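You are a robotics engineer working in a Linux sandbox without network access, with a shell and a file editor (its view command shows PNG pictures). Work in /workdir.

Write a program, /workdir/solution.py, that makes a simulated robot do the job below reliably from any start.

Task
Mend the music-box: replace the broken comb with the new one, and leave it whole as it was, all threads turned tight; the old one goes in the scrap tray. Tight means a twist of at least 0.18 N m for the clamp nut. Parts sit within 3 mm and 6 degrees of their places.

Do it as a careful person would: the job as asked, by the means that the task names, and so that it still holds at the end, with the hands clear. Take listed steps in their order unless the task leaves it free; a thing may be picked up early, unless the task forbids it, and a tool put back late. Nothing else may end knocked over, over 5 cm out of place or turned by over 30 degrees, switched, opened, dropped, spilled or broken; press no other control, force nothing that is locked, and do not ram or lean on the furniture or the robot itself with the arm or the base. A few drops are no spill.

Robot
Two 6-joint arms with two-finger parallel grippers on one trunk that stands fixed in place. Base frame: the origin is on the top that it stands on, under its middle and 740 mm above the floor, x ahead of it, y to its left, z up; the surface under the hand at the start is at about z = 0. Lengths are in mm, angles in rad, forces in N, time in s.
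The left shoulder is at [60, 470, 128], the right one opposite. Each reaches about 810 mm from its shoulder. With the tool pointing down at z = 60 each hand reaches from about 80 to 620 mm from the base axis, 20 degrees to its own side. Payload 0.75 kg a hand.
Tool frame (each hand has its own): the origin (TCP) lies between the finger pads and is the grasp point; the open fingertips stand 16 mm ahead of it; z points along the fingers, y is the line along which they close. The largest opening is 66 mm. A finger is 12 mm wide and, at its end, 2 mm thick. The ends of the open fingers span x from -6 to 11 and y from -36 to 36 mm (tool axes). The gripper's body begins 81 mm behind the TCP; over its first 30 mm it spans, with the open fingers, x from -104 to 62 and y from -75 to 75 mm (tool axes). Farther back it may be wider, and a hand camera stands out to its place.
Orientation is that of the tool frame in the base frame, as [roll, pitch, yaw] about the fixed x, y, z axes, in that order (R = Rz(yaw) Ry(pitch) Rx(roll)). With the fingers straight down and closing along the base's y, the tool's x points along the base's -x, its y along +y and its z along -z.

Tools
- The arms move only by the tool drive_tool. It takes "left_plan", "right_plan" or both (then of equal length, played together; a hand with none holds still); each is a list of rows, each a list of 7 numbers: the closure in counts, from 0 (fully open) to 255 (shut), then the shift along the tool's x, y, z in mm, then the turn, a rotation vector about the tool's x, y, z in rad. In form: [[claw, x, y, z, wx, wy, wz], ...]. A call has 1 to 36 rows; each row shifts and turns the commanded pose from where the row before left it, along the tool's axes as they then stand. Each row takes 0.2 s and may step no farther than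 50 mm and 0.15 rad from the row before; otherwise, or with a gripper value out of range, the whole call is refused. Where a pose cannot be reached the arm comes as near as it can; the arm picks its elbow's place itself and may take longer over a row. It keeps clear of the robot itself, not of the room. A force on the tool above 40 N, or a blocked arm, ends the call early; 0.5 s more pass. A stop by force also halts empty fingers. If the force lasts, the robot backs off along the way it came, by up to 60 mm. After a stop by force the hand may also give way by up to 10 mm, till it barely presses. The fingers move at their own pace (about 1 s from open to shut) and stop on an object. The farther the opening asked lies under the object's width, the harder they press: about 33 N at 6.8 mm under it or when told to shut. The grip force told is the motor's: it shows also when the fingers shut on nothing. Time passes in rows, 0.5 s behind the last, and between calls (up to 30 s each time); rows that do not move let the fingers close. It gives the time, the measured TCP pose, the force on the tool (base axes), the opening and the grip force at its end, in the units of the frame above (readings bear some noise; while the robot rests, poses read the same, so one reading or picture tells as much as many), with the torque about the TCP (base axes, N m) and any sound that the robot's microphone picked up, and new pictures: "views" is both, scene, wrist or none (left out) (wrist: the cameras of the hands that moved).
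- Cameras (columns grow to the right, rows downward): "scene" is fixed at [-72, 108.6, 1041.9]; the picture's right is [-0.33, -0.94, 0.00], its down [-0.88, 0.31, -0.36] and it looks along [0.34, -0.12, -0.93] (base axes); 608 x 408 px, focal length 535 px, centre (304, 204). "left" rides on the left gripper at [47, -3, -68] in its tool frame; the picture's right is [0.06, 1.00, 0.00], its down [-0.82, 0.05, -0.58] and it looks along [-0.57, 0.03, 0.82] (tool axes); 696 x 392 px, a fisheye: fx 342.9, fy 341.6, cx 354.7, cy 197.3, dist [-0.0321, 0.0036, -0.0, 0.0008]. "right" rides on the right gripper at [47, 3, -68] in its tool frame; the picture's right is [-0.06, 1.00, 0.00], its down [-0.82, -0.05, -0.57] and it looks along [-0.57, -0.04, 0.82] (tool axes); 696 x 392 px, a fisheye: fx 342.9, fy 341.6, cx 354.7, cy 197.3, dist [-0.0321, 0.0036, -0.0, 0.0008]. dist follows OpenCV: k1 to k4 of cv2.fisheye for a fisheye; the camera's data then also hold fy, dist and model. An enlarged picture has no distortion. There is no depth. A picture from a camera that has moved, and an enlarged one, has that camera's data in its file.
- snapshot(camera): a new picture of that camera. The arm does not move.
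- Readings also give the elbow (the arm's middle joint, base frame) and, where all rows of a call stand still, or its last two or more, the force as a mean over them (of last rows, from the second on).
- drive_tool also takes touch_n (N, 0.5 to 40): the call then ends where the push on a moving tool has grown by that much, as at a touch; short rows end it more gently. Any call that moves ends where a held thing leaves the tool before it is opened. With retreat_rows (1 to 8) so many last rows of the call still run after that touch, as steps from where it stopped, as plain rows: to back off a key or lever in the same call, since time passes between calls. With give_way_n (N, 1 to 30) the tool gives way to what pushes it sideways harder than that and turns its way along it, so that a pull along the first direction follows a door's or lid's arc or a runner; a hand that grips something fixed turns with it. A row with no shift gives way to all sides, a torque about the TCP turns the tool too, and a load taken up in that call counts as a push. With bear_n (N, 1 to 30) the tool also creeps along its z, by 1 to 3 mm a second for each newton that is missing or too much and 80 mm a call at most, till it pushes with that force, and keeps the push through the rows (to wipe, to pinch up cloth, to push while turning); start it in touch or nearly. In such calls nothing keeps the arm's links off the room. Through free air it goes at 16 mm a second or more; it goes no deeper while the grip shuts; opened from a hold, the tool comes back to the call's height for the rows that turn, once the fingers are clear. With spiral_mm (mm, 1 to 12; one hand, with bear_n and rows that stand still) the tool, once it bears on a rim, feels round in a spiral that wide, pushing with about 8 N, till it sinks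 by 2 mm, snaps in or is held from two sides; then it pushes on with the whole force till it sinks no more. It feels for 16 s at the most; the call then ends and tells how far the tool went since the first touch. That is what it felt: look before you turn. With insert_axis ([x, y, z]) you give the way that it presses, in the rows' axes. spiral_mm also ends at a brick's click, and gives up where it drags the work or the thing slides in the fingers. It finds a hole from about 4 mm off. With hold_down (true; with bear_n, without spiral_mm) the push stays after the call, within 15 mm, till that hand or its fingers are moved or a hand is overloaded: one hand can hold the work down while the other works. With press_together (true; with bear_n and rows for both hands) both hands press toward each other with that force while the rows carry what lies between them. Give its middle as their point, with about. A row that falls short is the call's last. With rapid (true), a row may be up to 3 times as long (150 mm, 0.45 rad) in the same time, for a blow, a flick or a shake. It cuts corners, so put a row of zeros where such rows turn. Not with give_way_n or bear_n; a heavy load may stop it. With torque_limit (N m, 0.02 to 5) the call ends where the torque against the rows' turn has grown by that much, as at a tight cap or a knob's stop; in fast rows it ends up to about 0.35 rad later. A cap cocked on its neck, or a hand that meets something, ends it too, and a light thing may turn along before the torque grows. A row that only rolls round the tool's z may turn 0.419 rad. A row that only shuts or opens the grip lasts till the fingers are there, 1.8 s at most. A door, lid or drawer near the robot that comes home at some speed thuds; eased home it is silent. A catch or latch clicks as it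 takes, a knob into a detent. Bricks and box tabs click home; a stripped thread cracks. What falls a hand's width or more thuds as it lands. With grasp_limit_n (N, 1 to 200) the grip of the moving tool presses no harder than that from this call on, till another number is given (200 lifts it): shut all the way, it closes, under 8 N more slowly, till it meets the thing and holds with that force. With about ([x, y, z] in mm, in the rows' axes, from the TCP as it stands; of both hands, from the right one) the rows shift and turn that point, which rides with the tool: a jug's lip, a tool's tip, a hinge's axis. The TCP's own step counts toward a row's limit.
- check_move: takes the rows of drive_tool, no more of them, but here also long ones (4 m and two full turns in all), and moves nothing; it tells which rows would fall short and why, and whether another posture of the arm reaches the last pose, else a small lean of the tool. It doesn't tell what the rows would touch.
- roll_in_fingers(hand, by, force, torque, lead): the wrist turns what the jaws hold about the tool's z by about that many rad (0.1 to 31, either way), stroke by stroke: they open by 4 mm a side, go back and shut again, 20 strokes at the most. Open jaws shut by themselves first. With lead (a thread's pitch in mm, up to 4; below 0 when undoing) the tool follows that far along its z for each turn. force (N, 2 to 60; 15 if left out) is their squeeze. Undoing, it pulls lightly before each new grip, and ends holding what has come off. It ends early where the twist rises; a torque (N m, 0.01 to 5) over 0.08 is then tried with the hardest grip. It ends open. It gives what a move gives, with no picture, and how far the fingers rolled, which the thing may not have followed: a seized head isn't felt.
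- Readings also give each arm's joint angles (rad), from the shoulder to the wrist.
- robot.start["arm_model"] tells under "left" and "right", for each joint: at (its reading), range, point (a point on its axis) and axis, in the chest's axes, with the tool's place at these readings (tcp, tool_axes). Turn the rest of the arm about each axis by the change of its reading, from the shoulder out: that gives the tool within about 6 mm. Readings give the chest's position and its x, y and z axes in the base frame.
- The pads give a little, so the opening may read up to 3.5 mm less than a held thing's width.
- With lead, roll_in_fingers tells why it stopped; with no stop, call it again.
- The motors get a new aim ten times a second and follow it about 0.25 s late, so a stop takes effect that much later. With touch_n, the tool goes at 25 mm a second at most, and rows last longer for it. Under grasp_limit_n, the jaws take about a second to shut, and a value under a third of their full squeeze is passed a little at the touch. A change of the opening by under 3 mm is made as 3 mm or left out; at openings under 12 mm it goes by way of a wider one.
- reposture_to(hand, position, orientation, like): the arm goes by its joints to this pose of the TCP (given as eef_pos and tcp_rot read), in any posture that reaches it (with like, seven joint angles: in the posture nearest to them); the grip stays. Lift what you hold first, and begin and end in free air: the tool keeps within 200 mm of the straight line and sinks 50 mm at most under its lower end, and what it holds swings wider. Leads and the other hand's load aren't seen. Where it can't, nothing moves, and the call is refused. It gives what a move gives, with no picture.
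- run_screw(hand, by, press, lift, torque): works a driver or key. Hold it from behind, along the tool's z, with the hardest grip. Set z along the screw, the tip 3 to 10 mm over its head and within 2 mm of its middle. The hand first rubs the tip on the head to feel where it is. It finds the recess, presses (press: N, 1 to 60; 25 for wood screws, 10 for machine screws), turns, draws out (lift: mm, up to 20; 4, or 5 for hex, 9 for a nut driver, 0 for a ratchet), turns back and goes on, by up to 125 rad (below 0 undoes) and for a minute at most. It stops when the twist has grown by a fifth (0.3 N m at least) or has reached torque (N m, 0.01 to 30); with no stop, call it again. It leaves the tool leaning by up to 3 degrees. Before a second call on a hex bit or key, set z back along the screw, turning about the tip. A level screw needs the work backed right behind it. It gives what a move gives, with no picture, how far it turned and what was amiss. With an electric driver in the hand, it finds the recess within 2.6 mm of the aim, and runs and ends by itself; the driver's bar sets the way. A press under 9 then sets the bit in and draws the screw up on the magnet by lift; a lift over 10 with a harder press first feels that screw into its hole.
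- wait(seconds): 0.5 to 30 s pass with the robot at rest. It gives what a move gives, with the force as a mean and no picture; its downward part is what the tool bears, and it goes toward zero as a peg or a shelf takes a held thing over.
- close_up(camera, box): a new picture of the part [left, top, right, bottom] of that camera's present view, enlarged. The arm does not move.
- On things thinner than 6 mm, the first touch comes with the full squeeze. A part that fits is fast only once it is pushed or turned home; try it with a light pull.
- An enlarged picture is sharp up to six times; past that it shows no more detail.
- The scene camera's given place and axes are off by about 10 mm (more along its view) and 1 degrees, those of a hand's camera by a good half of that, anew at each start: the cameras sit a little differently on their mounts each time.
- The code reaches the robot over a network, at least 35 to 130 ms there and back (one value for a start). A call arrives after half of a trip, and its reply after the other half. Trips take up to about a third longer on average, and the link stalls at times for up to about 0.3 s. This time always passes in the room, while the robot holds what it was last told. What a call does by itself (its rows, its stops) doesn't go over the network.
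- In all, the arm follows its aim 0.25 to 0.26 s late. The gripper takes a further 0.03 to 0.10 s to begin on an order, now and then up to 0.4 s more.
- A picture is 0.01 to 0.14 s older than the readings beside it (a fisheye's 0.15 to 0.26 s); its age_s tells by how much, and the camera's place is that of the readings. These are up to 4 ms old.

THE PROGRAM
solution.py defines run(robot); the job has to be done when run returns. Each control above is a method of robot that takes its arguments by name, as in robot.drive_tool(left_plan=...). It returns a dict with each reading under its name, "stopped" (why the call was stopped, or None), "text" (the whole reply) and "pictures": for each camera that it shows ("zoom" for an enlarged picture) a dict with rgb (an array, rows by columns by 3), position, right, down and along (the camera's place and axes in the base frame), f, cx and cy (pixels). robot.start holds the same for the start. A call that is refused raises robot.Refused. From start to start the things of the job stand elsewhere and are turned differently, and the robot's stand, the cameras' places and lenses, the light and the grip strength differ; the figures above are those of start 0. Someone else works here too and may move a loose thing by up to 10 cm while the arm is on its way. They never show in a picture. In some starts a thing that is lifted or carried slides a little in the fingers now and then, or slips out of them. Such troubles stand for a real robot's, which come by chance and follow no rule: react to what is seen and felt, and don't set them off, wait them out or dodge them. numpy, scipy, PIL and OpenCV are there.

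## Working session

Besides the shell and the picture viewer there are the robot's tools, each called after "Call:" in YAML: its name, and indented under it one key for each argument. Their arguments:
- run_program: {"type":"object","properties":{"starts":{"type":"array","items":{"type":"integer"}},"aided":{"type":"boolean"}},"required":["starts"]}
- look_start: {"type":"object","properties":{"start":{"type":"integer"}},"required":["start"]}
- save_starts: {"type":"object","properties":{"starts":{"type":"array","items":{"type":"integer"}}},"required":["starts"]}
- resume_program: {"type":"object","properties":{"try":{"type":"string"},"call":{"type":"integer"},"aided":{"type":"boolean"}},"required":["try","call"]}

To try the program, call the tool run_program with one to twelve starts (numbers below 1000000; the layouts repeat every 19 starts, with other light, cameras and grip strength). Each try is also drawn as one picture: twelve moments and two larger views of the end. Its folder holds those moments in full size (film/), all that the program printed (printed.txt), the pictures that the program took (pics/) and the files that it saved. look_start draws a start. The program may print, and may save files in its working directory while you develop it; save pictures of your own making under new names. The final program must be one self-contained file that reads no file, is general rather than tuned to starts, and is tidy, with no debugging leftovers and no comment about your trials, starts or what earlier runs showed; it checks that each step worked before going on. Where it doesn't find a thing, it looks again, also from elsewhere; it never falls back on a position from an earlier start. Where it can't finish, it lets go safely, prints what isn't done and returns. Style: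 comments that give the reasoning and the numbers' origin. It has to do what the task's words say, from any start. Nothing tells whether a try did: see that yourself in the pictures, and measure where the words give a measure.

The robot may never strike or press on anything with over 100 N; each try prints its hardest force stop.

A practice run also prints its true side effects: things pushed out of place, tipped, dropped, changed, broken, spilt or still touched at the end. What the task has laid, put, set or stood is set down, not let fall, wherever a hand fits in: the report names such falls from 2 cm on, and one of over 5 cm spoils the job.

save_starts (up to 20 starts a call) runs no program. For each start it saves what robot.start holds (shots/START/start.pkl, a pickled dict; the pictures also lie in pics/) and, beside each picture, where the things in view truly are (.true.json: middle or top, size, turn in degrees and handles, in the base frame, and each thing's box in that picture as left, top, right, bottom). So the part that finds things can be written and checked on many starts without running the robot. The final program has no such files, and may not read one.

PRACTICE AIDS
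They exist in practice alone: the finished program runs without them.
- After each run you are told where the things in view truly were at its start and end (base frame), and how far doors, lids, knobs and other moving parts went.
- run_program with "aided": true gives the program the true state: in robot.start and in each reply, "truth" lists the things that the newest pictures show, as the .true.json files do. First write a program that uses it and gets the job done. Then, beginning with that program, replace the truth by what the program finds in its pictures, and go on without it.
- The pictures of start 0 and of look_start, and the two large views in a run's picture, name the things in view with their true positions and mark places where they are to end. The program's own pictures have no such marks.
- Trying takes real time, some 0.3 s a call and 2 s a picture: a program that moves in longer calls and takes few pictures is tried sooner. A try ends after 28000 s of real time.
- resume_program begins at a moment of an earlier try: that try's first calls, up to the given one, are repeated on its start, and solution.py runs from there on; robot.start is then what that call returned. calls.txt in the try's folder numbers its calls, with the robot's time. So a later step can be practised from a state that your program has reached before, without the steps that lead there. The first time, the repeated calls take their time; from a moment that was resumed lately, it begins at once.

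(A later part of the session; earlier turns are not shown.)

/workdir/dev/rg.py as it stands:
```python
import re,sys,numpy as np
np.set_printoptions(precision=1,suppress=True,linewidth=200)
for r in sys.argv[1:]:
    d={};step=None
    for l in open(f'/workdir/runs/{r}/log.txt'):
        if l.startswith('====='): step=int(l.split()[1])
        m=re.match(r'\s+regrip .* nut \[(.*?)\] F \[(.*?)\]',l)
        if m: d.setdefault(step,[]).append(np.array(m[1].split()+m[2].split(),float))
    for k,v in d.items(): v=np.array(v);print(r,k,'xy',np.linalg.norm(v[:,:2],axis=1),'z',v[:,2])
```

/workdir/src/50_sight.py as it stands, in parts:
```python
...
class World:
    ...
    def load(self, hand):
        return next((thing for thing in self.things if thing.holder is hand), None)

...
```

```bash
cd /workdir; cat src/50_sight.py src/60_handling.py
```

```text
# ---------------------------------------------------------------- keeping track of the things

class Trouble(Exception):
    """A step did not work out."""


# The part of the table that the arms serve, as its middle and its reach along x and y.
TABLE_MIDDLE, TABLE_REACH = np.array([300.0, 0.0, 0.0]), (220, 520)
# Right fits find 60 to 95 % of a thing's edges, wrong ones under half. Glare and shade can cost a right one more,
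# so less will do where the thing shows just where it was expected.
SURE, LIKELY = 0.55, 0.4
WIDE = (8, 6, 4, 3, 2, 1.5)


def best_of(fits):
    return max(fits, key=lambda f: f.score)


def laid_flat(place, height):
    return flat(*place[:2, 3], heading_of(place), height)


def facing_as_before(thing, place):
    """A nut looks the same all round, and the bar from both ends. They keep the heading that is nearest to their last."""
    turned = wrap(heading_of(thing.place) - heading_of(place))
    if isinstance(thing, Nut):
        return place @ flat(0, 0, turned)
    return place @ flat(0, 0, math.pi) if isinstance(thing, Bar) and abs(turned) > math.pi / 2 else place


class World:
    """What is known of the things, and the ways to look at them."""

    def __init__(self, robot):
        readings = dict(robot.start)
        self.left, self.right = self.hands = [Hand(robot, side, readings) for side in ('left', 'right')]
        self.box, self.tray = Box(), Tray()
        self.old, self.new = Comb('broken comb', LESS_RED | DARKER), Comb('new comb', WARMER | DARKER)
        self.bar, self.nuts = Bar(), [Nut(-1), Nut(1)]
        self.things = [self.box, self.tray, self.old, self.new, self.bar, *self.nuts]
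        for part in (self.old, self.bar, *self.nuts):
            part.give(self.box, part.seat)

    def model(self, thing):
        return model_of(thing, self.things)

    def load(self, hand):
        return next((thing for thing in self.things if thing.holder is hand), None)

    def check_hold(self, hand):
        part = self.load(hand)
        if part and hand.gap < part.width - 6:
            part.give(None)
            part.lost_by = hand
            raise Trouble(f'the {part.name} has slipped out of the {hand.side} hand')

    def sweep(self, view, thing, centre, reach, headings, step, doubt):
        """Fits of a thing at the likeliest places in a wide area, best first."""
        sightings = [(view, self.model(thing))]
        starts = scan(*sightings[0], centre, reach, headings, step, most=6)
        return sorted((fit(sightings, start, doubt, WIDE) for _, start in starts), key=lambda f: -f.score)

    def without_others(self, view, thing):
        """Masks the other things on the table, whose many edges could pass for this one's."""
        for other in self.things:
            if other is not thing and other.known and other.holder is None:
                view = view.without(other.place, other.bulk)
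        return view

    def hints(self, thing):
        """Where on the table the scene camera may be showing a thing, best first. These places are some 20 mm off."""
        view = self.without_others(View(self.left.call('snapshot', camera='scene')['pictures']['scene']), thing)
        fits = self.sweep(view, thing, TABLE_MIDDLE, TABLE_REACH, np.radians(range(0, 360, 6)), 3.0, [20, 20, 8, 0.015, 0.015, 0.1])
        return [laid_flat(f.place, 0) for f in fits if f.score > LIKELY]

    def fit_around(self, view, thing, guess, doubt, reach, pivot=(0, 0, 0)):
        """The best fit from the last known place, or from the likeliest places within reach of it."""
        sightings = [(view, self.model(thing))]
        step = max(1.0, max(reach) / 6)
        starts = [start for _, start in search(*sightings[0], thing.place, lattice(reach, [step] * 3), span=2.5, most=2)]
        return best_of(fit(sightings, guess, doubt, WIDE, start, pivot) for start in [thing.place, *starts])

    def look(self, hand):
        """A picture from a hand's camera, with the fingers and their load masked. Measures how the load sits in them."""
        whole = hand.look()
        view, part = hand.without_fingers(whole), self.load(hand)
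        if part is None:
            return view
        self.check_hold(hand)
        # A nut stands out in front of the fingers.
        shown = whole if isinstance(part, Nut) else view
        guess, pivot = hand.tool @ part.as_gripped, apply(inverse(part.local), [0, 0, TIP - 5])
        best = self.fit_around(shown, part, guess, part.play, (0, 0, 0), pivot)
        if best.score < SURE + 0.1:
            slid = self.fit_around(shown, part, part.place, part.play + part.slide, (6, 6, 6), pivot)
            if slid.score > max(best.score + 0.1, LIKELY):
                best, part.as_gripped = slid, inverse(hand.tool) @ slid.place
        self.note(hand, 'held', part, best)
        if best.score > LIKELY:
            part.place = best.place
        return view.without(part.place, [shrunk(block, -1.5) for block in part.blocks])

    def see(self, hand, thing):
        """Measures where a thing is in a new picture from that hand. Tells whether it was found."""
        view = self.look(hand)
        if thing.holder is None:
            return self.see_standing(hand, thing, view)
        return self.see_standing(hand, thing.holder, view) and self.see_resting(hand, thing, view)

    def see_resting(self, hand, part, view):
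        """Fits a part on the box or in the tray."""
        level = tilt_of(part.local) < 0.01
        if part.on_studs:
            # The studs leave it half a millimetre of play, but it may be stuck anywhere up their length.
            tilt = 0.002 if isinstance(part, Nut) else 0.03
            guess = self.box.place @ shift(z=part.raised) @ part.seat
            best = self.fit_around(view, part, guess, [0.3, 0.3, 4, tilt, tilt, 0.007], (0, 0, 12))
        else:
            doubt = [3, 3, 0.1, 0.002, 0.002, 0.05] if level else [3, 3, 2, 0.04, 0.04, 0.05]
            best = self.fit_around(view, part, part.place, doubt, (12, 12, 0))
        self.note(hand, 'part', part, best)
        if best.score < LIKELY:
            return False
        height = part.local[2, 3]
        part.place = facing_as_before(part, best.place)
        if part.seated or level and not part.on_studs:
            part.local = laid_flat(part.local, part.seat[2, 3] if part.seated else height)
        return True

    def see_standing(self, hand, thing, view):
        """Fits a thing on the table, first where it is expected and then all round there.

        It stands level and at a known height, which tells the readings' error in tilt and height.
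        """
        guess = thing.place
        far, askew = hand.doubt()
        best, needed = Fit(guess), SURE
        if hand.anchored_at is not None:
            pivot = apply(inverse(guess), hand.tool[:3, 3])
            best = self.fit_around(view, thing, guess, [far] * 3 + [askew, askew, askew + 0.01], [2 * far, 2 * far, far], pivot)
            if thing.seen_by is hand and np.linalg.norm(apply(best.place, pivot) - hand.tool[:3, 3]) < 2 * far:
                needed = LIKELY
        if best.score < SURE + 0.1 or thing.seen_by is not hand:
            wide = self.sweep(view, thing, guess[:3, 3], 130, thing.headings(), 3.0, [20, 20, 12, askew, askew, 0.1])[0]
            # A corner or two can be fitted in many ways, so it takes a third of a thing to show that it has moved.
            if wide.score > max(best.score + 0.03, SURE) and wide.count > len(self.model(thing)(view.eye(wide.place))) / 3:
                best = wide
        self.note(hand, 'see', thing, best)
        if best.score < needed or tilt_of(best.place) > 0.2:
            return False
        seen = facing_as_before(thing, best.place)
        rot, turned = levelling(seen), wrap(heading_of(guess) - heading_of(seen))
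        if hand.anchored_at is None and abs(turned) < 0.15:
            # The scene camera's headings are good to a degree or two, better than those of a wrist.
            rot = turn([0, 0, turned]) @ rot
        tcp = hand.tool[:3, 3]
        known = shift(*tcp) @ pose(rot) @ shift(*-tcp) @ seen
        if abs(known[2, 3] - guess[2, 3]) > 2 * far + 6:
            return False
        known[2, 3] = guess[2, 3]
        hand.anchor(seen, known)
        view.camera = hand.tool @ hand.mount
        thing.place, thing.seen_by = known, hand
        return True


# ---------------------------------------------------------------- getting about, taking and putting

# From this height of the TCP a hand's camera takes in most of the box.
OVERVIEW = 200.0
ASIDES = ((0, 0), (0, 70), (0, -70), (-70, 0))
# The corners of the fingertips when they are open for a part.
TIP_SPOTS = np.array([[x, y, TIP] for x in (-8, 12) for y in (-24, 0, 24)], float)


def underside(part):
    """Points on a part's lower faces, 20 mm apart at the most."""
    return np.array([[x, y, block[4]] for block in part.blocks for x in np.linspace(*block[:2], 7) for y in np.linspace(*block[2:4], 3)])


class Handling(World):
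    """The moves that every step is made of."""

    # Room under a hand on its way: this allows for the arm's sag and for a comb that droops.
    clearance = 18.0

    def floor_under(self, points, but=None, margin=30.0):
        """The height of what stands under or near each point. The margin covers the readings' error."""
        floor = np.zeros(len(points))
        for thing in self.things:
            if thing is but or thing.local is None or thing.holder is self.box and self.box.local is None:
                continue
            x, y, _ = apply(inverse(thing.place), points).T
            for x0, x1, y0, y1, _, top in thing.bulk:
                near = np.hypot(x - x.clip(x0, x1), y - y.clip(y0, y1)) < margin
                floor = np.maximum(floor, near * (thing.place[2, 3] + top))
        return floor

    def travel(self, hand, target):
        """Goes to a pose, with the other hand out of the way."""
        for other in self.hands:
            if other is not hand:
                self.rest(other)
        self.go(hand, target)

    def go(self, hand, target):
        """Goes to a pose over whatever lies between. A load is carried slowly and no higher than it must be."""
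        part = self.load(hand)
        spots = TIP_SPOTS if part is None else np.r_[TIP_SPOTS, apply(part.local, underside(part))]
        way = hand.way_to(target)
        ends = way[0][2, 3], target[2, 3]
        heights = []
        for place in way:
            points = apply(place, spots)
            needed = place[2, 3] + (self.floor_under(points, part) + self.clearance - points[:, 2]).max()
            heights.append(max(needed, max(ends) if part is None else min(ends)))
        heights = [max(heights[max(k - 1, 0):k + 2]) for k in range(len(way))]
        way = [shift(z=z - place[2, 3]) @ place for z, place in zip(heights, way)] + [target]
        way = [hand.as_read(hand.within_reach(place)) for place in (way if part else way[:-2:2] + way[-2:])]
        stopped = hand.glide(way, *((21.0, 0.115) if part else (45.0, 0.14)))
        self.check_hold(hand)
        if stopped:
            # Whatever it met, it gets off it upward and keeps higher from now on.
            self.clearance += 10
            hand.nudge(z=40, step=8)
            raise Trouble(f'the {hand.side} arm was stopped on its way')

    def rest(self, hand):
        """Takes a hand out to its own side, clear of the other arm and of the scene camera's view."""
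        target = downward([360, hand.shoulder[1], 250], math.pi)
        if np.linalg.norm(hand.read[:3, 3] - target[:3, 3]) > 40:
            self.go(hand, target)

    def hover_over(self, hand, point, heading, aside=(0, 0)):
        """The fingers leave the view clear from under the camera to 80 mm behind the TCP."""
        target = shift(*aside) @ downward([*point[:2], OVERVIEW], heading) @ shift(25)
        # The leaflet stands at the back of the table.
        target[0, 3] = np.clip(target[0, 3], 150, 400)
        self.travel(hand, target)

    def find(self, hand, thing):
        """Sees a thing from where the hand is, or else from above and from round about."""
        if self.see(hand, thing):
            return
        heading = heading_of(hand.tool)
        for aside in ASIDES:
            self.hover_over(hand, thing.place[:3, 3], heading, aside)
            if self.see(hand, thing):
                return
        thing.lost_by = hand
        raise Trouble(f'the {thing.name} is not where it was')

    def locate(self, thing):
        """Finds a thing anywhere on the table: a hand looks where the scene camera hints at it, and then all over."""
        for hand in self.hands:
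            self.rest(hand)
        thing.give(None, np.eye(4))
        everywhere = [flat(x, y, 0) for y in (-400, -250, -100, 100, 250, 400) for x in (220, 400)]
        for guess in self.hints(thing)[:3] + everywhere:
            hand = min(self.hands, key=lambda h: h.distance(guess[:3, 3]))
            thing.place, thing.seen_by = guess, None
            self.hover_over(hand, guess[:3, 3], hand.bearing(guess[:3, 3]) + math.pi)
            if self.see_standing(hand, thing, self.without_others(self.look(hand), thing)):
                thing.lost_by = None
                return
        thing.lost_by = hand
        raise Trouble(f'the {thing.name} is nowhere to be seen')

    def retrieve(self, part):
        """Finds a part that has got away, at any of the heights where it can have come to lie."""
        hand, last = part.lost_by, part.place
        part.give(None)
        heading = heading_of(hand.tool)
        hand.open_to(OPENING)
        for aside in ASIDES:
            self.hover_over(hand, last[:3, 3], heading, aside)
            view, floors = self.look(hand), [(None, 0.0)]
            for holder, heights in ((self.tray, [TRAY_FLOOR]), (self.box, [PLATE[5], BED[5], BAR_SEAT[2, 3], 60, STUD_TOP])):
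                if np.linalg.norm((holder.place - last)[:2, 3]) < 260 and self.see_standing(hand, holder, view):
                    floors += [(holder, height) for height in heights]
            for other in self.things:
                if other is not part and other.known and type(other) is type(part):
                    view = view.without(other.place, other.blocks)
            best = best_of(self.sweep(view, part, [*last[:2, 3], height], 110, part.headings(), 2.0, [10, 10, 6, 0.1, 0.1, 0.1])[0]
                           for _, height in floors)
            self.note(hand, 'fallen', part, best)
            if best.score > SURE:
                self.settle(part, facing_as_before(part, best.place), floors)
                part.seen_by, part.lost_by = hand, None
                return
        self.locate(part)

    def settle(self, part, place, floors):
        """Works out what a part that was seen at this place lies on."""
        holder, height = min(floors, key=lambda floor: abs(floor[1] - place[2, 3]))
        if height < PLATE[5]:
            inside = np.all(np.abs(apply(inverse(self.tray.place), place[:3, 3])[:2]) < [TRAY[1], TRAY[3]])
            holder, height = (self.tray, TRAY_FLOOR) if inside else (None, 0.0)
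        if tilt_of(place) < 0.07 and abs(place[2, 3] - height) < 6:
            place = laid_flat(place, height)
        elif holder is None:
            # It leans on something.
            holder = min((self.box, self.tray), key=lambda thing: np.linalg.norm((thing.place - place)[:2, 3]))
        part.give(holder, place if holder is None else inverse(holder.place) @ place)

    def line_up(self, hand, thing, aim, miss, rounds=6):
        """Brings the hand to the pose aim(), looking at the thing after each move, till miss() is under 1 or the rounds are up."""
        for _ in range(12):
            self.find(hand, thing)
            target = aim()
            if hand.strain(target) > 1.06:
                raise Trouble(f"the {thing.name} is out of the {hand.side} hand's reach")
            off = as_twist(inverse(target) @ hand.tool)
            if np.linalg.norm(off[:2]) > 20 or abs(off[2]) > 50 or abs(off[5]) > 0.2:
                self.travel(hand, shift(z=30) @ target)
                continue
            rounds -= 1
            # The demands ease as the rounds go by.
            if miss(off) < 1 + 0.1 * (5 - rounds) or rounds < 0:
                return
            # Each approach scatters anew, so a small error is only made up in part.
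            hand.approach(target, 1.0 if np.linalg.norm(off[:3]) > 3 else 0.7)
        raise Trouble(f'the {hand.side} hand does not get to the {thing.name}')

    def reach_for(self, hand, part, grip):
        """Puts the open fingers round a part."""
        hand.open_to(part.width + 11)
        first_look = part.place @ grip
        if part.on_studs and not isinstance(part, Nut):
            # Seen along its length the box only tells where it is by its end, so the first look is from out there.
            first_look = first_look @ shift(120 - abs(grip[0, 3]))
        if np.linalg.norm((first_look - hand.tool)[:2, 3]) > 40 or part.holder is None:
            self.travel(hand, shift(z=(OVERVIEW if part.holder else 150) - first_look[2, 3]) @ first_look)
        # A comb's ledge is come at from outside.
        stand_off = shift(6 if isinstance(part, Comb) else 0, 0, -15)
        self.line_up(hand, part, lambda: part.place @ grip @ stand_off,
                     lambda off: np.abs(off / [1.5, 1.0, 4, 0.02, 0.02, 0.3 if isinstance(part, Nut) else 0.015]).max())
        if isinstance(part, Comb):
            self.nestle(hand, part, grip)
            return
        for gain in (1.0, 0.6):
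            high = (hand.tool - part.place @ grip)[2, 3]
            if high > 1.2:
                hand.nudge(z=-gain * high, step=3)
        self.note(hand, 'down', part, as_twist(inverse(part.place @ grip) @ hand.tool))

    def nestle(self, hand, comb, grip):
        """Slides a finger's flank up to the teeth's plate. The tips stay off the table: touching, they would jam."""
        hand.creep(comb.place @ grip @ shift(5, 0, -2.5), step=3)
        for attempt in range(4):
            if not self.see(hand, comb):
                raise Trouble(f'the {comb.name} does not show between the fingers')
            off = as_twist(inverse(comb.place @ grip) @ hand.tool)
            self.note(hand, 'nestle', comb, off)
            if attempt and off[0] < 0.7 and abs(off[1]) < 2.2 and -1.3 < off[2] < 0.9:
                return
            hand.creep(comb.place @ grip @ shift(-1.5), step=2)

    def shut_on(self, hand, part):
        """Grips a part, and measures how it sits in the fingers."""
        hand.open_to(0)
        gap = hand.gap
        if abs(gap - part.width) > 2.5:
            self.let_go(hand, part)
            raise Trouble(f'the jaws shut to {gap:.1f} mm on the {part.name}')
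        # A part that is pushed against the studs would jam on them.
        hand.relax()
        part.give(hand)
        if isinstance(part, Nut):
            part.local = pose(inverse(part.grips[0])[:3, :3], [0, 0, part.local[2, 3]])
        part.as_gripped = part.local
        self.look(hand)

    def take(self, hand, part, grip):
        """Picks a part up, clear of the studs. A comb that hangs badly is put back while it is still low."""
        self.reach_for(hand, part, grip)
        holder, place = part.holder, part.place
        height = max(STUD_TOP + 8 - place[2, 3], 16) if holder is self.box else 16
        self.shut_on(hand, part)
        self.lift(hand, 12)
        self.look(hand)
        # A comb that is pinched on its ledge hangs within a degree or two, and the jaws read within 0.7 mm.
        askew = np.abs(turn_vector(part.local @ grip))
        if isinstance(part, Comb) and (max(askew[1:]) > 0.055 or abs(hand.gap - part.width) > 0.85):
            self.set_down(hand, place, holder)
            raise Trouble(f'the {part.name} does not hang well in the fingers')
        self.lift(hand, height - 12)
        if height > 16:
            self.look(hand)

    def lift(self, hand, height):
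        hand.creep(shift(z=height) @ hand.tool, step=2.5)
        self.check_hold(hand)

    def let_go(self, hand, part):
        """Opens the jaws and takes them up and away."""
        hand.open_to(part.width + 12)
        hand.creep(hand.tool @ shift(3 if isinstance(part, Comb) else 0, 0, -6), step=3)
        hand.nudge(z=26, step=9)

    def foot(self, hand):
        """The height of the load's underside where the fingers hold it."""
        part = self.load(hand)
        return apply(part.place, apply(inverse(part.local), [0, 0, TIP]) * [1, 1, 0])[2]

    def lower(self, hand, height):
        """Goes down till the load's foot is at that height, or meets something. Tells whether it met something."""
        for _ in range(3):
            way = self.foot(hand) - height
            if way < 0.6:
                break
            # 6 N lie just over what the joints' friction adds to the reading during a steady descent.
            stopped = hand.nudge(z=-way, step=1.0, touch_n=6.0)
            self.check_hold(hand)
            if stopped:
                return True
        return False

    def set_down(self, hand, place, holder=None):
        """Lowers the load from just above onto its place, and lets go."""
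        part = self.load(hand)
        for _ in range(3):
            # The joints' friction can pass for a touch; a real one comes at about the right height.
            self.lower(hand, place[2, 3] - 15)
            if self.foot(hand) < place[2, 3] + 5:
                break
        self.note(hand, 'set down', part, np.array([self.foot(hand) - place[2, 3]]))
        lies = laid_flat(part.place, place[2, 3])
        part.give(holder)
        part.place, part.seen_by = lies, hand
        self.let_go(hand, part)

    def ways(self, part, places):
        """The hands and grips that serve a part at all these places, easiest first."""
        options = [(max(hand.strain(place @ grip) for place in places), hand, grip) for hand in self.hands for grip in part.grips]
        return [(hand, grip) for strain, hand, grip in sorted(options, key=lambda option: option[0]) if strain < 1]

    def free_spot(self, part, ways, onward=None):
        """The nearest place on the bare table to which one of these hands and grips can take a part, with that way.

        From there it must be possible to take the part to one of the onward places.
        """
        now = part.place
        spots = [flat(x, y, heading_of(now) + turned) for x in range(110, 331, 20) for y in range(-400, 401, 20)
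                 for turned in np.radians(range(-180, 180, 20))]
        spots.sort(key=lambda spot: np.linalg.norm((spot - now)[:2, 3]) + 60 * abs(wrap(heading_of(spot) - heading_of(now))))
        outline = np.concatenate([underside(part), *(apply(grip, TIP_SPOTS) for grip in part.grips)])
        for margin, ease in ((40, 0.92), (25, 0.97)):
            for spot in spots:
                points, tcps = apply(spot, outline), apply(spot, [grip[:3, 3] for grip in part.grips])
                # The gripper reaches 105 mm from the TCP, and must keep off the trunk, the arms' feet and the leaflet.
                if np.hypot(*tcps[:, :2].T).min() < 175 or tcps[:, 0].max() > 300 or points[:, 0].max() > 350:
                    continue
                able = [(hand, grip) for hand, grip in ways if hand.strain(spot @ grip) < ease]
                if not able or min(hand.distance(tcp) for hand in self.hands for tcp in tcps) < 200:
                    continue
                if self.floor_under(points, part, margin).any():
                    continue
                if onward is None or any(hand.strain(spot @ grip) < ease for place in onward for hand, grip in self.ways(part, [spot, place])):
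                    return spot, *able[0]
        raise Trouble(f'there is no room to put the {part.name} down')

    def put_at(self, hand, spot):
        part = self.load(hand)
        self.travel(hand, shift(z=22) @ spot @ inverse(part.local))
        self.set_down(hand, spot)
        self.find(hand, part)

    def lay_aside(self, part, onward):
        spot, hand, grip = self.free_spot(part, self.ways(part, [part.place]), onward)
        self.take(hand, part, grip)
        self.put_at(hand, spot)

    def bring(self, part, places):
        """Takes a part in a hand and grip that serve for one of these places; if none does, by way of the table."""
        def options():
            return [(*way, place) for place in places for way in self.ways(part, [part.place, place])]
        if not options():
            self.lay_aside(part, places)
        if not options():
            raise Trouble(f"the {part.name} is out of the hands' reach")
        hand, grip, place = min(options(), key=lambda o: max(o[0].strain(o[2] @ o[1]), o[0].strain(part.place @ o[1])))
        self.take(hand, part, grip)
        return hand, grip, place

    def free_hands(self):
        """Sets down what a hand still holds, and gets empty fingers clear of what they were at."""
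        for hand in self.hands:
            part = self.load(hand)
            if part:
                grip = inverse(part.local)
                self.put_at(hand, self.free_spot(part, [(hand, grip)])[0])
            elif hand.tool[2, 3] < 120:
                hand.open_to(36)
                hand.nudge(z=30, step=6)

    def recover(self):
        self.free_hands()
        for thing in self.things:
            if thing.lost_by:
                (self.retrieve if isinstance(thing, Part) else self.locate)(thing)
```

```bash
cd /workdir; cat src/70_job.py; cat dev/x9.py; cat dev/dv.py; cat dev/lg.sh dev/cp.sh
```

```text
# ---------------------------------------------------------------- the job

# The thread's pitch, and how far a nut travels on it.
PITCH, THREAD = 1.0, 6.0
# A stroke of the wrist runs from this roll to its opposite.
STROKE = 2.3
# The 0.18 N m asked for and a third more, as the reckoned torque is rough. The pads slip at about 0.35 N m, and
# they then walk off the nut, so they must not be asked for that much.
TIGHT = 0.24
ATTEMPTS = 6


class Job(Handling):

    def get_ready(self):
        """Finds everything before anything is taken apart."""
        for hand in self.hands:
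            self.rest(hand)
        for hand in self.hands:
            if not hand.calibrated:
                hand.calibrate()
        for thing in (self.box, self.tray, self.new):
            if not thing.known:
                self.locate(thing)

    def way_to_nut(self, nut):
        ways = self.ways(nut, [nut.place, self.box.place @ nut.rest])
        if not ways:
            raise Trouble(f"the {nut.name} is out of the hands' reach")
        return ways[0]

    def regrip(self, hand, nut, roll):
        """Takes a new grip on a nut at that roll of the wrist."""
        hand.open_to(nut.width + 12)
        hand.roll(roll - hand.roll_for(hand.read))
        off = (nut.place @ nut.grips[0] - hand.tool)[:3, 3]
        self.note(hand, 'regrip', nut, off)
        # Each stroke centres the hand on the nut, so only a drift in height has to be made up.
        if abs(off[2]) > 2:
            hand.nudge(z=math.copysign(1.2, off[2]))
        hand.open_to(0)
        if abs(hand.gap - nut.width) > 2.5:
            raise Trouble(f'the jaws shut to {hand.gap:.1f} mm on the {nut.name}')

    def stroke(self, hand, nut, roll, **options):
        """Turns a nut till the wrist is at that roll. Tells how far it went and whether the torque stopped it."""
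        start = hand.roll_for(hand.read)
        stopped = hand.roll(roll - start, rise=PITCH * (roll - start) / math.tau, **options)
        turned = hand.roll_for(hand.read) - start
        nut.local = shift(z=PITCH * turned / math.tau) @ nut.local
        self.note(hand, 'stroke', nut, np.r_[turned, nut.raised, hand.gap])
        if hand.gap < nut.width - 4 or stopped and 'torque' not in stopped:
            raise Trouble(f'the fingers have come off the {nut.name}')
        return abs(turned), bool(stopped)

    def comes_off(self, hand):
        """Pulls at a nut, with too little force to move the box. Friction alone reads as up to 9 N while the arm rises."""
        start, told = hand.read[2, 3], hand.aim[2, 3]
        while hand.reading('force')[2] > -13 and hand.aim[2, 3] - told < 22:
            hand.nudge(z=2.5, step=1.25)
            self.note(hand, 'pull', self.box, np.r_[hand.read[2, 3] - start])
            if hand.read[2, 3] - start > 3.5:
                return True
        hand.nudge(z=hand.read[2, 3] - hand.aim[2, 3], step=3)
        return False

    def unscrew(self, hand, nut):
        """Turns a nut off its stud, and ends holding it."""
        hand.relax()
        for _ in range(15):
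            self.regrip(hand, nut, -STROKE)
            if nut.raised < THREAD - 1:
                self.stroke(hand, nut, STROKE)
                continue
            # A nut that is pressed down sticks at the end of its thread.
            hand.nudge(z=3)
            self.stroke(hand, nut, STROKE, torque_limit=TIGHT)
            if nut.raised < THREAD + 0.3:
                hand.nudge(z=-3)
            elif self.comes_off(hand):
                nut.give(hand, inverse(nut.grips[0]))
                nut.as_gripped = nut.local
                self.lift(hand, 10)
                return
        raise Trouble(f'the {nut.name} does not come off')

    def take_off(self, nut):
        if nut.holder is not self.box or nut.local[2, 3] < BED[5] - 5:
            return
        hand, grip = self.way_to_nut(nut)
        if nut.on_studs:
            self.reach_for(hand, nut, grip)
            self.unscrew(hand, nut)
        else:
            self.take(hand, nut, grip)

        def over_rest(height):
            return shift(z=height) @ self.box.place @ nut.rest @ inverse(nut.local)
        self.travel(hand, over_rest(50))
        self.line_up(hand, self.box, lambda: over_rest(12), lambda off: np.abs(off / [3, 3, 5, 0.03, 0.03, 0.3]).max())
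        self.set_down(hand, self.box.place @ nut.rest, self.box)
        self.find(hand, nut)

    def take_off_bar(self):
        if self.bar.holder is self.box:
            self.lay_aside(self.bar, [self.box.place @ BAR_SEAT])

    def scrap(self):
        comb = self.old
        if comb.holder is not self.tray or tilt_of(comb.local) > 0.1:
            spots = [flat(0, 0, turned, TRAY_FLOOR) @ shift(0, 5) for turned in (0, math.pi)]
            hand, grip, place = self.bring(comb, [self.tray.place @ spot for spot in spots])
            # The fingers need room at the end where they hold it.
            spot = inverse(self.tray.place) @ place @ shift(-7 * np.sign(grip[0, 3]))

            def over_tray(height):
                return shift(z=height) @ self.tray.place @ spot @ inverse(comb.local)
            self.travel(hand, over_tray(65) @ shift(45))
            self.line_up(hand, self.tray, lambda: over_tray(35), lambda off: np.abs(off / [4, 4, 8, 0.04, 0.04, 0.05]).max())
            self.set_down(hand, self.tray.place @ spot, self.tray)
            self.find(hand, comb)

    def hole_miss(self, part, seat):
        """How far the worse of a held part's holes is from where it would be on that seat."""
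        holes = apply(inverse(part.seat), [[end * STUD_X, STUD_Y, part.seat[2, 3]] for end in (-1, 1)])
        if isinstance(part, Nut):
            holes = np.zeros((1, 3))
        miss = apply(inverse(self.box.place) @ part.place, holes) - apply(seat, holes)
        self.note(part.holder, 'holes', part, miss.ravel())
        return np.linalg.norm(miss[:, :2], axis=1).max()

    def hold_over_studs(self, hand, part, seat):
        def hover():
            return self.box.place @ shift(z=STUD_TOP + 4 - seat[2, 3]) @ seat @ inverse(part.local)
        self.line_up(hand, self.box, hover, lambda off: max(self.hole_miss(part, seat) / 0.7, abs(off[2]) / 2.5))

    def thread_on(self, hand, part):
        """Lowers the held comb or bar over the studs onto its seat.

        The holes leave half a millimetre, and the pictures can be off by one more. What sight leaves over is found by feel.
        """
        height = part.seat[2, 3]

        def is_down():
            self.find(hand, self.box)
            return self.hole_miss(part, part.seat) < 2.5 and part.place[2, 3] < height + 3.5

        for _ in range(3):
            self.hold_over_studs(hand, part, part.seat)
            for _ in range(2):
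                self.lower(hand, height - 4)
                if not height + 3.5 < self.foot(hand) < STUD_TOP - 4:
                    break
            if is_down():
                return
            hand.feel_down()
            if is_down():
                return
            self.lift(hand, STUD_TOP + 8 - self.foot(hand))
        raise Trouble(f'the {part.name} does not go onto the studs')

    def mount(self, part):
        if not part.seated:
            hand, grip, seat = self.bring(part, [self.box.place @ part.seat])
            self.travel(hand, shift(z=96 - seat[2, 3]) @ seat @ inverse(part.local) @ shift(120 - abs(grip[0, 3])))
            self.thread_on(hand, part)
            part.give(self.box, part.seat)
            self.let_go(hand, part)
            self.find(hand, part)
        if not part.seated:
            raise Trouble(f'the {part.name} is not right down on its seat')

    def start_thread(self, hand, nut):
        """Sets the held nut on its stud and gives it a first turn. The jaws stay shut till a pull shows that it has caught.

        The stud's tip finds the hole from about 1.5 mm off. A miss is most likely along the camera's view, the box's y.
        """
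        for aside in ((0, 0), (0, 1.2), (0, -1.2), (0, 0), (1.2, 0), (-1.2, 0)):
            self.hold_over_studs(hand, nut, shift(*aside) @ nut.seat)
            self.lower(hand, nut.seat[2, 3] + THREAD - 4)
            hand.nudge(z=-3)
            angle = max(-1.5, 0.1 - ROLL_LIMIT - hand.roll_for(hand.read))
            hand.roll(angle, step=0.2, torque_limit=TIGHT)
            self.check_hold(hand)
            if not self.comes_off(hand):
                nut.give(self.box, shift(z=THREAD + PITCH * angle / math.tau) @ nut.seat)
                return
            hand.nudge(z=6)
            hand.roll(-angle)
        raise Trouble(f'the {nut.name} does not catch on its thread')

    def screw_down(self, hand, nut):
        """Turns a nut in till the torque stops the hand."""
        for _ in range(12):
            self.regrip(hand, nut, STROKE)
            # A stop comes a quarter of a second late, so the last turn is made slowly.
            if self.stroke(hand, nut, -STROKE, step=0.15 if nut.raised < 1.6 else 0.35, torque_limit=TIGHT)[1]:
                return
        raise Trouble(f'the {nut.name} does not get tight')

    def screw_on(self, nut):
        if nut.on_studs:
            hand, grip = self.way_to_nut(nut)
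        else:
            hand, grip, seat = self.bring(nut, [self.box.place @ nut.seat])
            self.travel(hand, shift(z=28) @ seat @ inverse(nut.local))
            self.start_thread(hand, nut)
            self.screw_down(hand, nut)
            self.let_go(hand, nut)
        # It is tight if it is seen on its seat, and a new, well centred grip meets the torque at once.
        for _ in range(4):
            self.travel(hand, shift(z=25) @ nut.place @ grip)
            self.reach_for(hand, nut, grip)
            seated = nut.seated
            hand.open_to(0)
            turned, stopped = self.stroke(hand, nut, hand.roll_for(hand.read) - 0.7, step=0.06, torque_limit=TIGHT)
            if not stopped:
                self.screw_down(hand, nut)
            self.let_go(hand, nut)
            if stopped and seated:
                return
        raise Trouble(f'the {nut.name} does not go down to the bar')

    def steps(self):
        return [('find the box, the tray and the new comb', self.get_ready),
                *[(f'take off the {nut.name}', functools.partial(self.take_off, nut)) for nut in self.nuts],
                ('take off the clamp bar', self.take_off_bar),
                ('put the broken comb in the scrap tray', self.scrap),
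                ('fit the new comb', functools.partial(self.mount, self.new)),
                ('put back the clamp bar', functools.partial(self.mount, self.bar)),
                *[(f'tighten the {nut.name}', functools.partial(self.screw_on, nut)) for nut in self.nuts[::-1]]]

    def persist(self, step):
        """Each step starts from what is known of the things, so after a mishap it can be tried anew. Tells whether it got done."""
        for attempt in range(ATTEMPTS):
            try:
                if attempt:
                    self.recover()
                step()
                return True
            except (Trouble, self.left.robot.Refused) as trouble:
                print(f'Trouble: {trouble}.')
        return False

    def withdraw(self):
        """Leaves the hands empty and clear of the work."""
        for _ in range(3):
            try:
                self.free_hands()
                for hand in self.hands:
                    self.rest(hand)
                return
            except (Trouble, self.left.robot.Refused) as trouble:
                print(f'Trouble: {trouble}.')


def run(robot):
    job = Job(robot)
    to_do = job.steps()
    while to_do and job.persist(to_do[0][1]):
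        to_do.pop(0)
    job.withdraw()
    print('Not done: ' + '; '.join(name for name, _ in to_do) + '.' if to_do else 'The music-box is mended.')
import traceback,builtins
def run(robot):
    w,X=begin(robot,Job);steps=w.steps()
    def p(*a):
        builtins.print(f'[{k}@{w.left.robot.n}]',*a);log('!!!!',*a)
    globals()['print']=p
    try:
        for k,(name,step) in enumerate(steps):
            if k<X.get('k',0): continue
            checkpoint(str(k),w,k=k);log('=====',k,name)
            if not w.persist(step): print('GAVE UP');break
            tr(w.left,'comb','bar','nut','box')
        else: print('DONE')
        w.withdraw()
    except Exception as e:
        print('CRASH',repr(e));log(traceback.format_exc())
    finally: dump()
import sys,glob,pickle,json
sys.path.insert(0,'/workdir/dev')
for _f in sorted(glob.glob('/workdir/src/*.py')): exec(compile(open(_f).read(),_f,'exec'))
from mont import mont
np.set_printoptions(precision=2,suppress=True,linewidth=200)
def load(f):
    c=json.load(open(f[:-4]+'.json'));c['rgb']=cv2.imread(f)[...,::-1].copy();return c
def metas():
    for f in sorted(glob.glob('runs/009_start*/meta.pkl')):
        yield int(f.split('start')[1].split('/')[0]),pickle.load(open(f,'rb'))
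def draw(view,items,scale=2,crop=None,text='',gamma=1.0):
    im=view.picture['rgb'][...,::-1].copy()
    if gamma!=1: im=(255*(im/255.)**gamma).astype(np.uint8)
    im[view.clear==0]=im[view.clear==0]*.8+np.array([40,0,0])
    im=cv2.resize(im,None,fx=scale,fy=scale,interpolation=cv2.INTER_CUBIC)
    for model,place in items:
        e=model(view.eye(place))
        if not len(e): continue
        at,n=view.trace(place,e);off,fd=view.find_edges(at,n,e.kind,1.5);sh=view.shows(at)
        for u,o,f,s in zip(at,off,fd,sh):
            if s: cv2.circle(im,tuple(int(round(v*16)) for v in (u+.5)*scale-.5),int(16*max(1,scale*.6)),(0,255,0) if f and abs(o)<1 else (255,0,255),-1,cv2.LINE_AA,4)
    if crop: im=im[int(crop[1]*scale):int(crop[3]*scale),int(crop[0]*scale):int(crop[2]*scale)].copy()
    cv2.putText(im,text,(4,16),0,.5,(255,0,0),2)
    return im
def true_place(T,name,k=0):
    t=T[name][k];return flat(t['centre'][0],t['centre'][1],math.radians(t['yaw']),t['foot_top_z'][0])
def meta(run):
    out=[]
    for x in pickle.load(open(f'runs/{run}/meta.pkl','rb')):
        v=View(x['pic'],x['camera']);v.clear=np.unpackbits(x['clear'])[:v.clear.size].reshape(v.clear.shape);x['view']=v;out.append(x)
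    return out
def six(m): return np.r_[m[:3,3],turn_vector(m)*57.3]
def mkthings(comb='old',bar=True,nuts=(-1,1),parked=()):
    box=Thing('box',box_edges,[BED,*WORKS]);box.local=np.eye(4);T=[box]
    if comb:
        c=Thing('comb',functools.partial(comb_edges,LESS_RED|DARKER if comb=='old' else WARMER|DARKER),[COMB_BACK,COMB_TEETH]);c.give(box,COMB_SEAT);T.append(c)
    if bar:
        c=Thing('bar',bar_edges,[BAR]);c.give(box,BAR_SEAT);T.append(c)
    for e in nuts:
        c=Thing('nut',nut_edges,[NUT]);c.give(box,NUT_SEATS[e]);T.append(c)
    return T

def getp(k):
    return globals()[k] if isinstance(k,str) else globals()[k[0]][k[1]]
def setp(k,v):
    if isinstance(k,str): globals()[k]=v;return
    b=list(globals()[k[0]]);b[k[1]]=v
    if len(k)>2: b[k[2]]=-v
    globals()[k[0]]=tuple(b)
def bundle(items,free,reaches=(3,2,1.5,1.5),doubt=(20,20,20,.06,.06,.06)):
    """items: [views,model,place]; dims are module constants"""
    nud=np.diag([.01]*3+[1e-4]*3);nf=len(free)
    for reach in reaches:
        H=np.eye(nf)*.05;g=np.zeros(nf);keep=[];tot=good=0;ss=[]
        for vs,m,p in items:
            R=[]
            for v in vs:
                eye=v.eye(p);e0=m(eye);sel=v.shows(v.seen(p,e0.points));e=e0[sel]
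                if len(e)<5: continue
                at,n=v.trace(p,e);off,fd=v.find_edges(at,n,e.kind,reach)
                Jp=np.stack([((v.seen(p@twist(k),e.points)-at)*n).sum(1)/k.sum() for k in nud],1);Jd=[]
                for k in free:
                    o=getp(k);setp(k,o+1e-5);e1=m(eye);setp(k,o)
                    Jd.append(((v.seen(p,e1.points[sel])-at)*n).sum(1)/1e-5 if len(e1)==len(e0) else np.zeros(len(e)))
                R.append((Jp,np.array(Jd).T,off,fd,fd*e.weight/(1+(off/(.35*reach))**2)**2))
            Jp,Jd,off,fd,w=(np.concatenate(c) for c in zip(*R))
            A=Jp.T@(w[:,None]*Jp)+np.diag(np.array(doubt)**-2.)*.5;B=Jp.T@(w[:,None]*Jd);b=Jp.T@(w*off)
            H+=Jd.T@(w[:,None]*Jd)-B.T@np.linalg.solve(A,B);g+=Jd.T@(w*off)-B.T@np.linalg.solve(A,b)
            keep.append((A,B,b));tot+=len(off);good+=(fd&(abs(off)<1)).sum();ss+=list(abs(off[fd]))
        d=np.linalg.solve(H,g)
        for k,x in zip(free,d):setp(k,getp(k)+x)
        for it,k in zip(items,keep): it[2]=it[2]@twist(np.linalg.solve(k[0],k[2]-k[1]@d))
        print(reach,round(good/tot,3),round(np.median(ss),3),{str(k):round(float(getp(k)),2) for k in free})
class _R:
    def __init__(s): s.start=pickle.load(open('/workdir/shots/0/start.pkl','rb'))
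def world(x):
    w=World(_R())
    for t,(h,l,*_) in zip(w.things,x['things']): t.holder={None:None,'tray':w.tray,'box':w.box,'left':w.left,'right':w.right}[h];t.local=l
    class H: place=x['tool']
    for t in w.things:
        if t.holder is getattr(w,x['side']): t.holder=H
    return w
def show(run,idx,scale=1.,crop=None,gamma=1.):
    M=meta(run);out=[]
    for i in idx:
        if i>=len(M): continue
        x=M[i];items=[];v=x['view']
        if 'things' in x:
            w=world(x);items=[(w.model(w.things[k]),p) for k,p,_ in x['fits']]
        out.append(draw(v,items,scale,crop,text=f"{run} #{i} "+' '.join(f'{s:.2f}' for *_,s in x['fits']),gamma=gamma))
    return out
#!/bin/sh
# lg.sh RUN FROM TO : compact log of steps FROM..TO
awk "/===== $2/{p=1} /===== $(($3+1))/{p=0} p" /workdir/runs/$1/log.txt | sed 's/music-box/box/; s/clamp //; s/   */ /g; s/\[ /[/g; s/ sp \[.*//; s/stops so far: [0-9]*, the hardest at [0-9]* N//; s/-0\. /0 /g; s/\. / /g' | grep -vE '^ truth|^CHECK|^ \[[0-9]+ [a-z_]+\] *$' | cut -c1-160
#!/bin/sh
# cp.sh runs/NNN/cp_x.pkl : append the checkpoint to solution.py
python - "$1" <<'P'
import sys,base64,pickle
b=open(sys.argv[1],'rb').read();open('/workdir/solution.py','a').write('\nCP=%r\n'%base64.b64encode(b));print('resume at call',pickle.loads(b)['n'])
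P
```

```bash
cd /workdir; cat dev/xlib.py; cat dev/mont.py; cat dev/plan.py; ls runs; du -sh runs; df -h /workdir | tail -1; cat shots/0/*scene*.true.json 2>/dev/null | head -c 2500; ls shots/0 shots/0/pics
```

```text
import pickle,sys
np.set_printoptions(precision=2,suppress=True,linewidth=220)
def things(r):
    d={}
    for t in r.get('truth',[]): d.setdefault(t['name'],[]).append(t)
    return d
def true_place(T,name,k=0):
    t=T[name][k];return flat(t['centre'][0],t['centre'][1],math.radians(t['yaw']),t['foot_top_z'][0])
def six(m): return np.r_[m[:3,3],turn_vector(m)*57.3]
def diff(a,b): return np.r_[a[:3,3]-b[:3,3],turn_vector(a[:3,:3]@b[:3,:3].T)*57.3]
LOG=open('log.txt','w')
def log(*a): LOG.write(' '.join(map(str,a))+'\n');LOG.flush()
def say(h,tag,p=log):
    p(f"{tag} t={h.readings['time']} tool={h.tool[:3,3]} F={h.reading('force')} T={h.reading('wrist_torque')} gap={h.gap} gf={h.reading('grasp_force')} stop={h.readings['stopped']}")
META=[]
def dump(): pickle.dump(META,open('meta.pkl','wb'))
def state(w):
    who=lambda x: None if x is None else x.side if isinstance(x,Hand) else 'box' if isinstance(x,Box) else 'tray'
    return [(who(t.holder),t.local,who(t.seen_by),getattr(t,'as_gripped',None)) for t in w.things]
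def restore(w,st):
    W={None:None,'tray':w.tray,'box':w.box,'left':w.left,'right':w.right}
    for t,(h,l,s,g) in zip(w.things,st): t.holder=W[h];t.local=l;t.seen_by=W[s];t.as_gripped=g
class Counted:
    def __init__(s,robot,n=0): s.r=robot;s.n=n;s.start=robot.start;s.Refused=robot.Refused
    def __getattr__(s,k):
        f=getattr(s.r,k)
        def g(**a):
            s.n+=1;r=f(**a)
            extra=[l for l in r['text'].split('\n') if l and not l.startswith(('stops so far','left_','right_','time','chest','left joints','right joints','Picture','picture'))]
            if k not in('snapshot','close_up') and extra: log('   [%d %s]'%(s.n,k),' | '.join(extra).replace('the commanded pose','CP').replace('the force on the tool changed by as much as was asked','TOUCH')[:170])
            return r
        return g
def checkpoint(name,w,**extra):
    r=w.left.robot
    d=dict(n=r.n,st={k:v for k,v in w.left.readings.items() if k!='pictures'},hands=[{k:v for k,v in vars(h).items() if k not in('robot','readings')} for h in w.hands],things=state(w),extra=extra)
    pickle.dump(d,open(f'cp_{name}.pkl','wb'));log('CHECKPOINT',name,r.n)
def begin(robot,cls):
    if 'CP' in globals():
        import base64;d=pickle.loads(base64.b64decode(CP));robot=Counted(robot,d['n']);st=d['st'];st.update(robot.start);robot.start=st
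        w=cls(robot);restore(w,d['things'])
        for h,v in zip(w.hands,d["hands"]):vars(h).update(v)
        return w,d['extra']
    return cls(Counted(robot)),{}
def tr(h,*names,p=log):
    p('   truth',[(t['name'],t['centre'],t['yaw'],t['tilt']) for t in h.readings.get('truth',[]) if any(n in t['name'] for n in names) and 'centre' in t])
_hlook=Hand.look
def _l(h):
    v=_hlook(h);META.append(dict(n=h.robot.n,side=h.side,pic=v.picture,camera=v.camera,clear=np.packbits(h.without_fingers(v).clear),tool=h.tool,read=h.read,mount=h.mount,gap=h.gap,truth=h.readings.get('truth'),fits=[]));return v
Hand.look=_l

def _note(w,h,tag,t,f):
    if not isinstance(f,Fit):
        log(f'  {tag} {t.name}',f if tag!='nestle' and tag!='down' else f*[1,1,1,57,57,57],'F',h.reading('force'),'T',h.reading('wrist_torque'),'z',round(h.tool[2,3],1));return
    META[-1]['things']=state(w);META[-1]['fits'].append((w.things.index(t),f.place,f.score))
    head=f'  #{len(META)-1} t={h.readings["time"]:.0f} {tag} {h.side[0]} {t.name} {f.score:.2f} n={f.count}'
    if tag=='held':
        g=min(t.grips,key=lambda g:np.linalg.norm(six(g@t.local)))
        log(head,six(inverse(g)@inverse(f.place)@h.tool).round(1),'gap',h.gap)
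    elif tag=='fallen': log(head,six(f.place).round(1));tr(h,t.name.split()[-1])
    elif tag=='part': log(head,six(inverse(w.box.place@t.seat)@f.place).round(1))
    else: log(head,'d',diff(inverse(f.place)@h.tool,inverse(t.place)@h.tool).round(1),'tcp',(inverse(f.place)@h.tool)[:3,3].round(1),'sp',(f.spread[:3]).round(2))
World.note=_note
import cv2,numpy as np,sys
def mont(fs,out='/tmp/m0.png',cols=2,scale=1.0,label=True):
    ims=[]
    for f in fs:
        im=cv2.imread(f) if isinstance(f,str) else f
        if scale!=1: im=cv2.resize(im,None,fx=scale,fy=scale,interpolation=cv2.INTER_AREA if scale<1 else cv2.INTER_CUBIC)
        if label and isinstance(f,str):
            cv2.putText(im,f.split('/')[-1][:-4] if '/pics/' not in f else f.split('/')[-3]+'/'+f.split('/')[-1][:-4],(4,14),0,0.45,(255,0,255),1)
        ims.append(im)
    h=max(i.shape[0] for i in ims);w=max(i.shape[1] for i in ims)
    rows=(len(ims)+cols-1)//cols
    M=np.zeros((rows*h,cols*w,3),np.uint8)
    for k,i in enumerate(ims): M[k//cols*h:k//cols*h+i.shape[0],k%cols*w:k%cols*w+i.shape[1]]=i
    cv2.imwrite(out,M)
if __name__=='__main__':
    mont(sys.argv[3:],cols=int(sys.argv[1]),scale=float(sys.argv[2]))
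exec(open('dev/dv.py').read())
import time
Job.note=lambda *a:None
class R:
    def __init__(s,k): s.start=pickle.load(open(f'/workdir/shots/{k}/start.pkl','rb'))
for k in range(19):
    r=R(k);w=Job(r);T={}
    for f in glob.glob(f'shots/{k}/pics/*.true.json'):
        d=json.load(open(f));d=d if isinstance(d,list) else d.get('things',d)
        for t in d: T.setdefault(t['name'],[t])
    if not all(n in T for n in('musical box','scrap tray','new comb')): print(k,'missing',list(T));continue
    w.box.place=true_place(T,'musical box');w.tray.place=true_place(T,'scrap tray');w.new.place=true_place(T,'new comb')
    o=[];t0=time.time()
    def S(h,g,*P): return f"{h.side[0]}{max(h.strain(p@g) for p in P):.2f}"
    try:
        for n in w.nuts: h,g=w.way_to_nut(n);o.append(S(h,g,n.place,w.box.place@n.rest));n.local=n.rest
        spot,h,g=w.free_spot(w.bar,w.ways(w.bar,[w.bar.place]),[w.box.place@BAR_SEAT]);o.append(f"bar {S(h,g,w.bar.place,spot)} d{np.linalg.norm((spot-w.bar.place)[:2,3]):.0f}");w.bar.give(None,spot)
        for part,places in((w.old,[w.tray.place@flat(0,0,t,4) for t in(0,math.pi)]),(w.new,[w.box.place@COMB_SEAT])):
            op=lambda:[(*way,p) for p in places for way in w.ways(part,[part.place,p])]
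            if not op():
                spot,h,g=w.free_spot(part,w.ways(part,[part.place]),places);o.append(f"RELAY {S(h,g,part.place,spot)} {spot[:2,3]} {wrap(heading_of(spot)-heading_of(part.place))*57:.0f}");part.give(None,spot)
            h,g,p=min(op(),key=lambda o:max(o[0].strain(o[2]@o[1]),o[0].strain(part.place@o[1])));o.append(part.name[:3]+' '+S(h,g,part.place,p));part.give(None,p)
    except Trouble as e: o.append(str(e))
    print(k,' | '.join(o),f'{time.time()-t0:.1f}s')
002_start17
002_start7
002_start8
003_start17
004_start17
005_start3
006_start17
007_start5
008_start3
009_start1
009_start11
009_start12
009_start13
009_start14
009_start18
009_start3
009_start8
010_start8
011_start8
012_start8
013_start3
013_start8
014_start8
015_start0
015_start1
015_start13
015_start17
015_start5
015_start8
016_start13
016_start8
017_start13
017_start8
018_start13
018_start2
018_start5
018_start8
019_start0
019_start13
019_start5
019_start8
020_start8
021_start8
022_start8
023_start0
024_start1
024_start2
024_start4
025_start0
025_start13
025_start17
025_start3
025_start5
025_start8
026_start8
027_start0
027_start1
027_start13
027_start15
027_start17
027_start2
027_start3
027_start4
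027_start5
027_start6
028_start1
028_start13
029_start1
029_start10
029_start11
029_start12
029_start17
029_start2
029_start5
029_start6
029_start7
029_start9
030_start1
030_start10
030_start12
030_start17
030_start6
5.2G	runs
/dev/vda        252G  6.7G   75G   9% /
shots/0:
pics
start.pkl

shots/0/pics:
000_left.json
000_left.png
000_left.true.json
000_right.json
000_right.png
000_right.true.json
000_scene.json
000_scene.png
000_scene.true.json
```

```bash
cd /workdir; python dev/rg.py 030_start12 030_start10 030_start17 030_start1 030_start6 2>&1 | cut -c1-220 | head -60; python - <<'P'
import json
d=json.load(open('shots/0/pics/000_scene.true.json'))
print(json.dumps(d)[:3000])
P
```

```text
030_start12 1 xy [1.6 1.5 1.9 2.3 1.1 1.2 1.1 1.1 2.3] z [-1.1 -1.7 -2.7 -3.  -3.5 -3.9 -3.4 -3.3 -2.8]
030_start12 2 xy [1.3 0.9 1.2 0.8 1.  0.5 1.1 0.9 1. ] z [0.8 1.1 1.3 1.6 1.2 1.1 0.9 0.8 0.4]
030_start10 1 xy [1.1 1.1 1.1 1.3 1.2 0.4 1.  0.4 1. ] z [ 0.3 -0.1 -0.4 -0.8 -1.  -1.5 -2.3 -2.6 -2.1]
030_start10 2 xy [0.7 0.5 1.3 2.  1.4 1.2 1.1 1.4 1. ] z [0.5 0.9 1.1 1.1 1.1 1.4 0.9 0.7 0.7]
030_start17 1 xy [1.1 1.5 1.5 1.9 1.6 1.2 2.5 2.1 1.9] z [1.  1.5 1.4 1.3 1.4 1.5 1.3 0.9 0.9]
030_start17 2 xy [0.6 0.1 1.2 0.4 0.6 0.9 0.3 0.7 0.5] z [-1.7 -2.3 -2.6 -3.  -2.6 -2.2 -2.1 -2.  -0.4]
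030_start1 1 xy [1.2 0.4 0.6 0.1 0.9 1.9 0.8 1.5 1.9] z [-1.5 -1.9 -2.1 -2.6 -2.6 -2.5 -2.1 -1.7 -1.8]
030_start1 2 xy [1.8 1.9 1.9 2.1 2.2 3.6 3.4 3.  2.5] z [-1.2 -0.3  0.2  0.5  0.8  1.7  1.   0.6  0.1]
030_start6 1 xy [0.2 0.2 0.8 0.7 0.6 1.2 0.6 0.8 0.2] z [ 0.4 -0.  -0.1 -0.3 -0.9 -1.5 -1.8 -2.7 -3. ]
030_start6 2 xy [0.6 1.1 1.6 1.8 1.5 1.5 1.2 1.6 2. ] z [-0.1 -0.2  0.   0.1 -0.3 -0.1 -0.1 -0.1 -0.7]
{"time_s": 0.0, "things": [{"name": "musical box", "centre": [203.0, -20.0, 40.0], "size": [300.0, 160.0, 80.0], "yaw": -65.0, "tilt": 0, "foot_top_z": [0.0, 80.0], "box": [234, 175, 393, 328]}, {"name": "new comb", "centre": [418.0, -257.0, 5.0], "size": [120.0, 68.0, 10.0], "yaw": -79.0, "tilt": 0, "foot_top_z": [0.0, 10.0], "box": [352, 109, 413, 153]}, {"name": "clamp bar", "centre": [170.0, -35.0, 56.0], "size": [120.0, 22.0, 8.0], "yaw": -65.0, "tilt": 0, "foot_top_z": [52.0, 60.0], "box": [302, 230, 354, 280]}, {"name": "clamp nut", "centre": [153.0, 3.0, 67.0], "size": [25.0, 25.0, 14.0], "yaw": -65.0, "tilt": 0, "foot_top_z": [60.0, 74.0], "box": [306, 260, 320, 274]}, {"name": "clamp nut", "centre": [188.0, -73.0, 67.0], "size": [25.0, 25.0, 14.0], "yaw": -65.0, "tilt": 0, "foot_top_z": [60.0, 74.0], "box": [337, 230, 351, 245]}, {"name": "broken comb", "centre": [190.0, -26.0, 47.0], "size": [120.0, 68.0, 10.0], "yaw": -65.0, "tilt": 0, "foot_top_z": [42.0, 52.0], "box": [287, 216, 354, 281]}, {"name": "scrap tray inside", "top": [280.0, 303.0, 4.0], "size": [168.0, 118.0], "yaw": -104.0}, {"name": "scrap tray", "centre": [280.0, 303.0, 13.0], "size": [180.0, 130.0, 25.0], "yaw": -104.0, "tilt": 0, "foot_top_z": [0.0, 25.0], "box": [101, 227, 197, 300]}, {"name": "leaflet", "centre": [610.0, 67.0, 133.0], "size": [420.0, 193.0, 265.0], "yaw": -81.0, "tilt":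 0, "foot_top_z": [0.0, 265.0], "box": [79, 0, 318, 150]}]}
```

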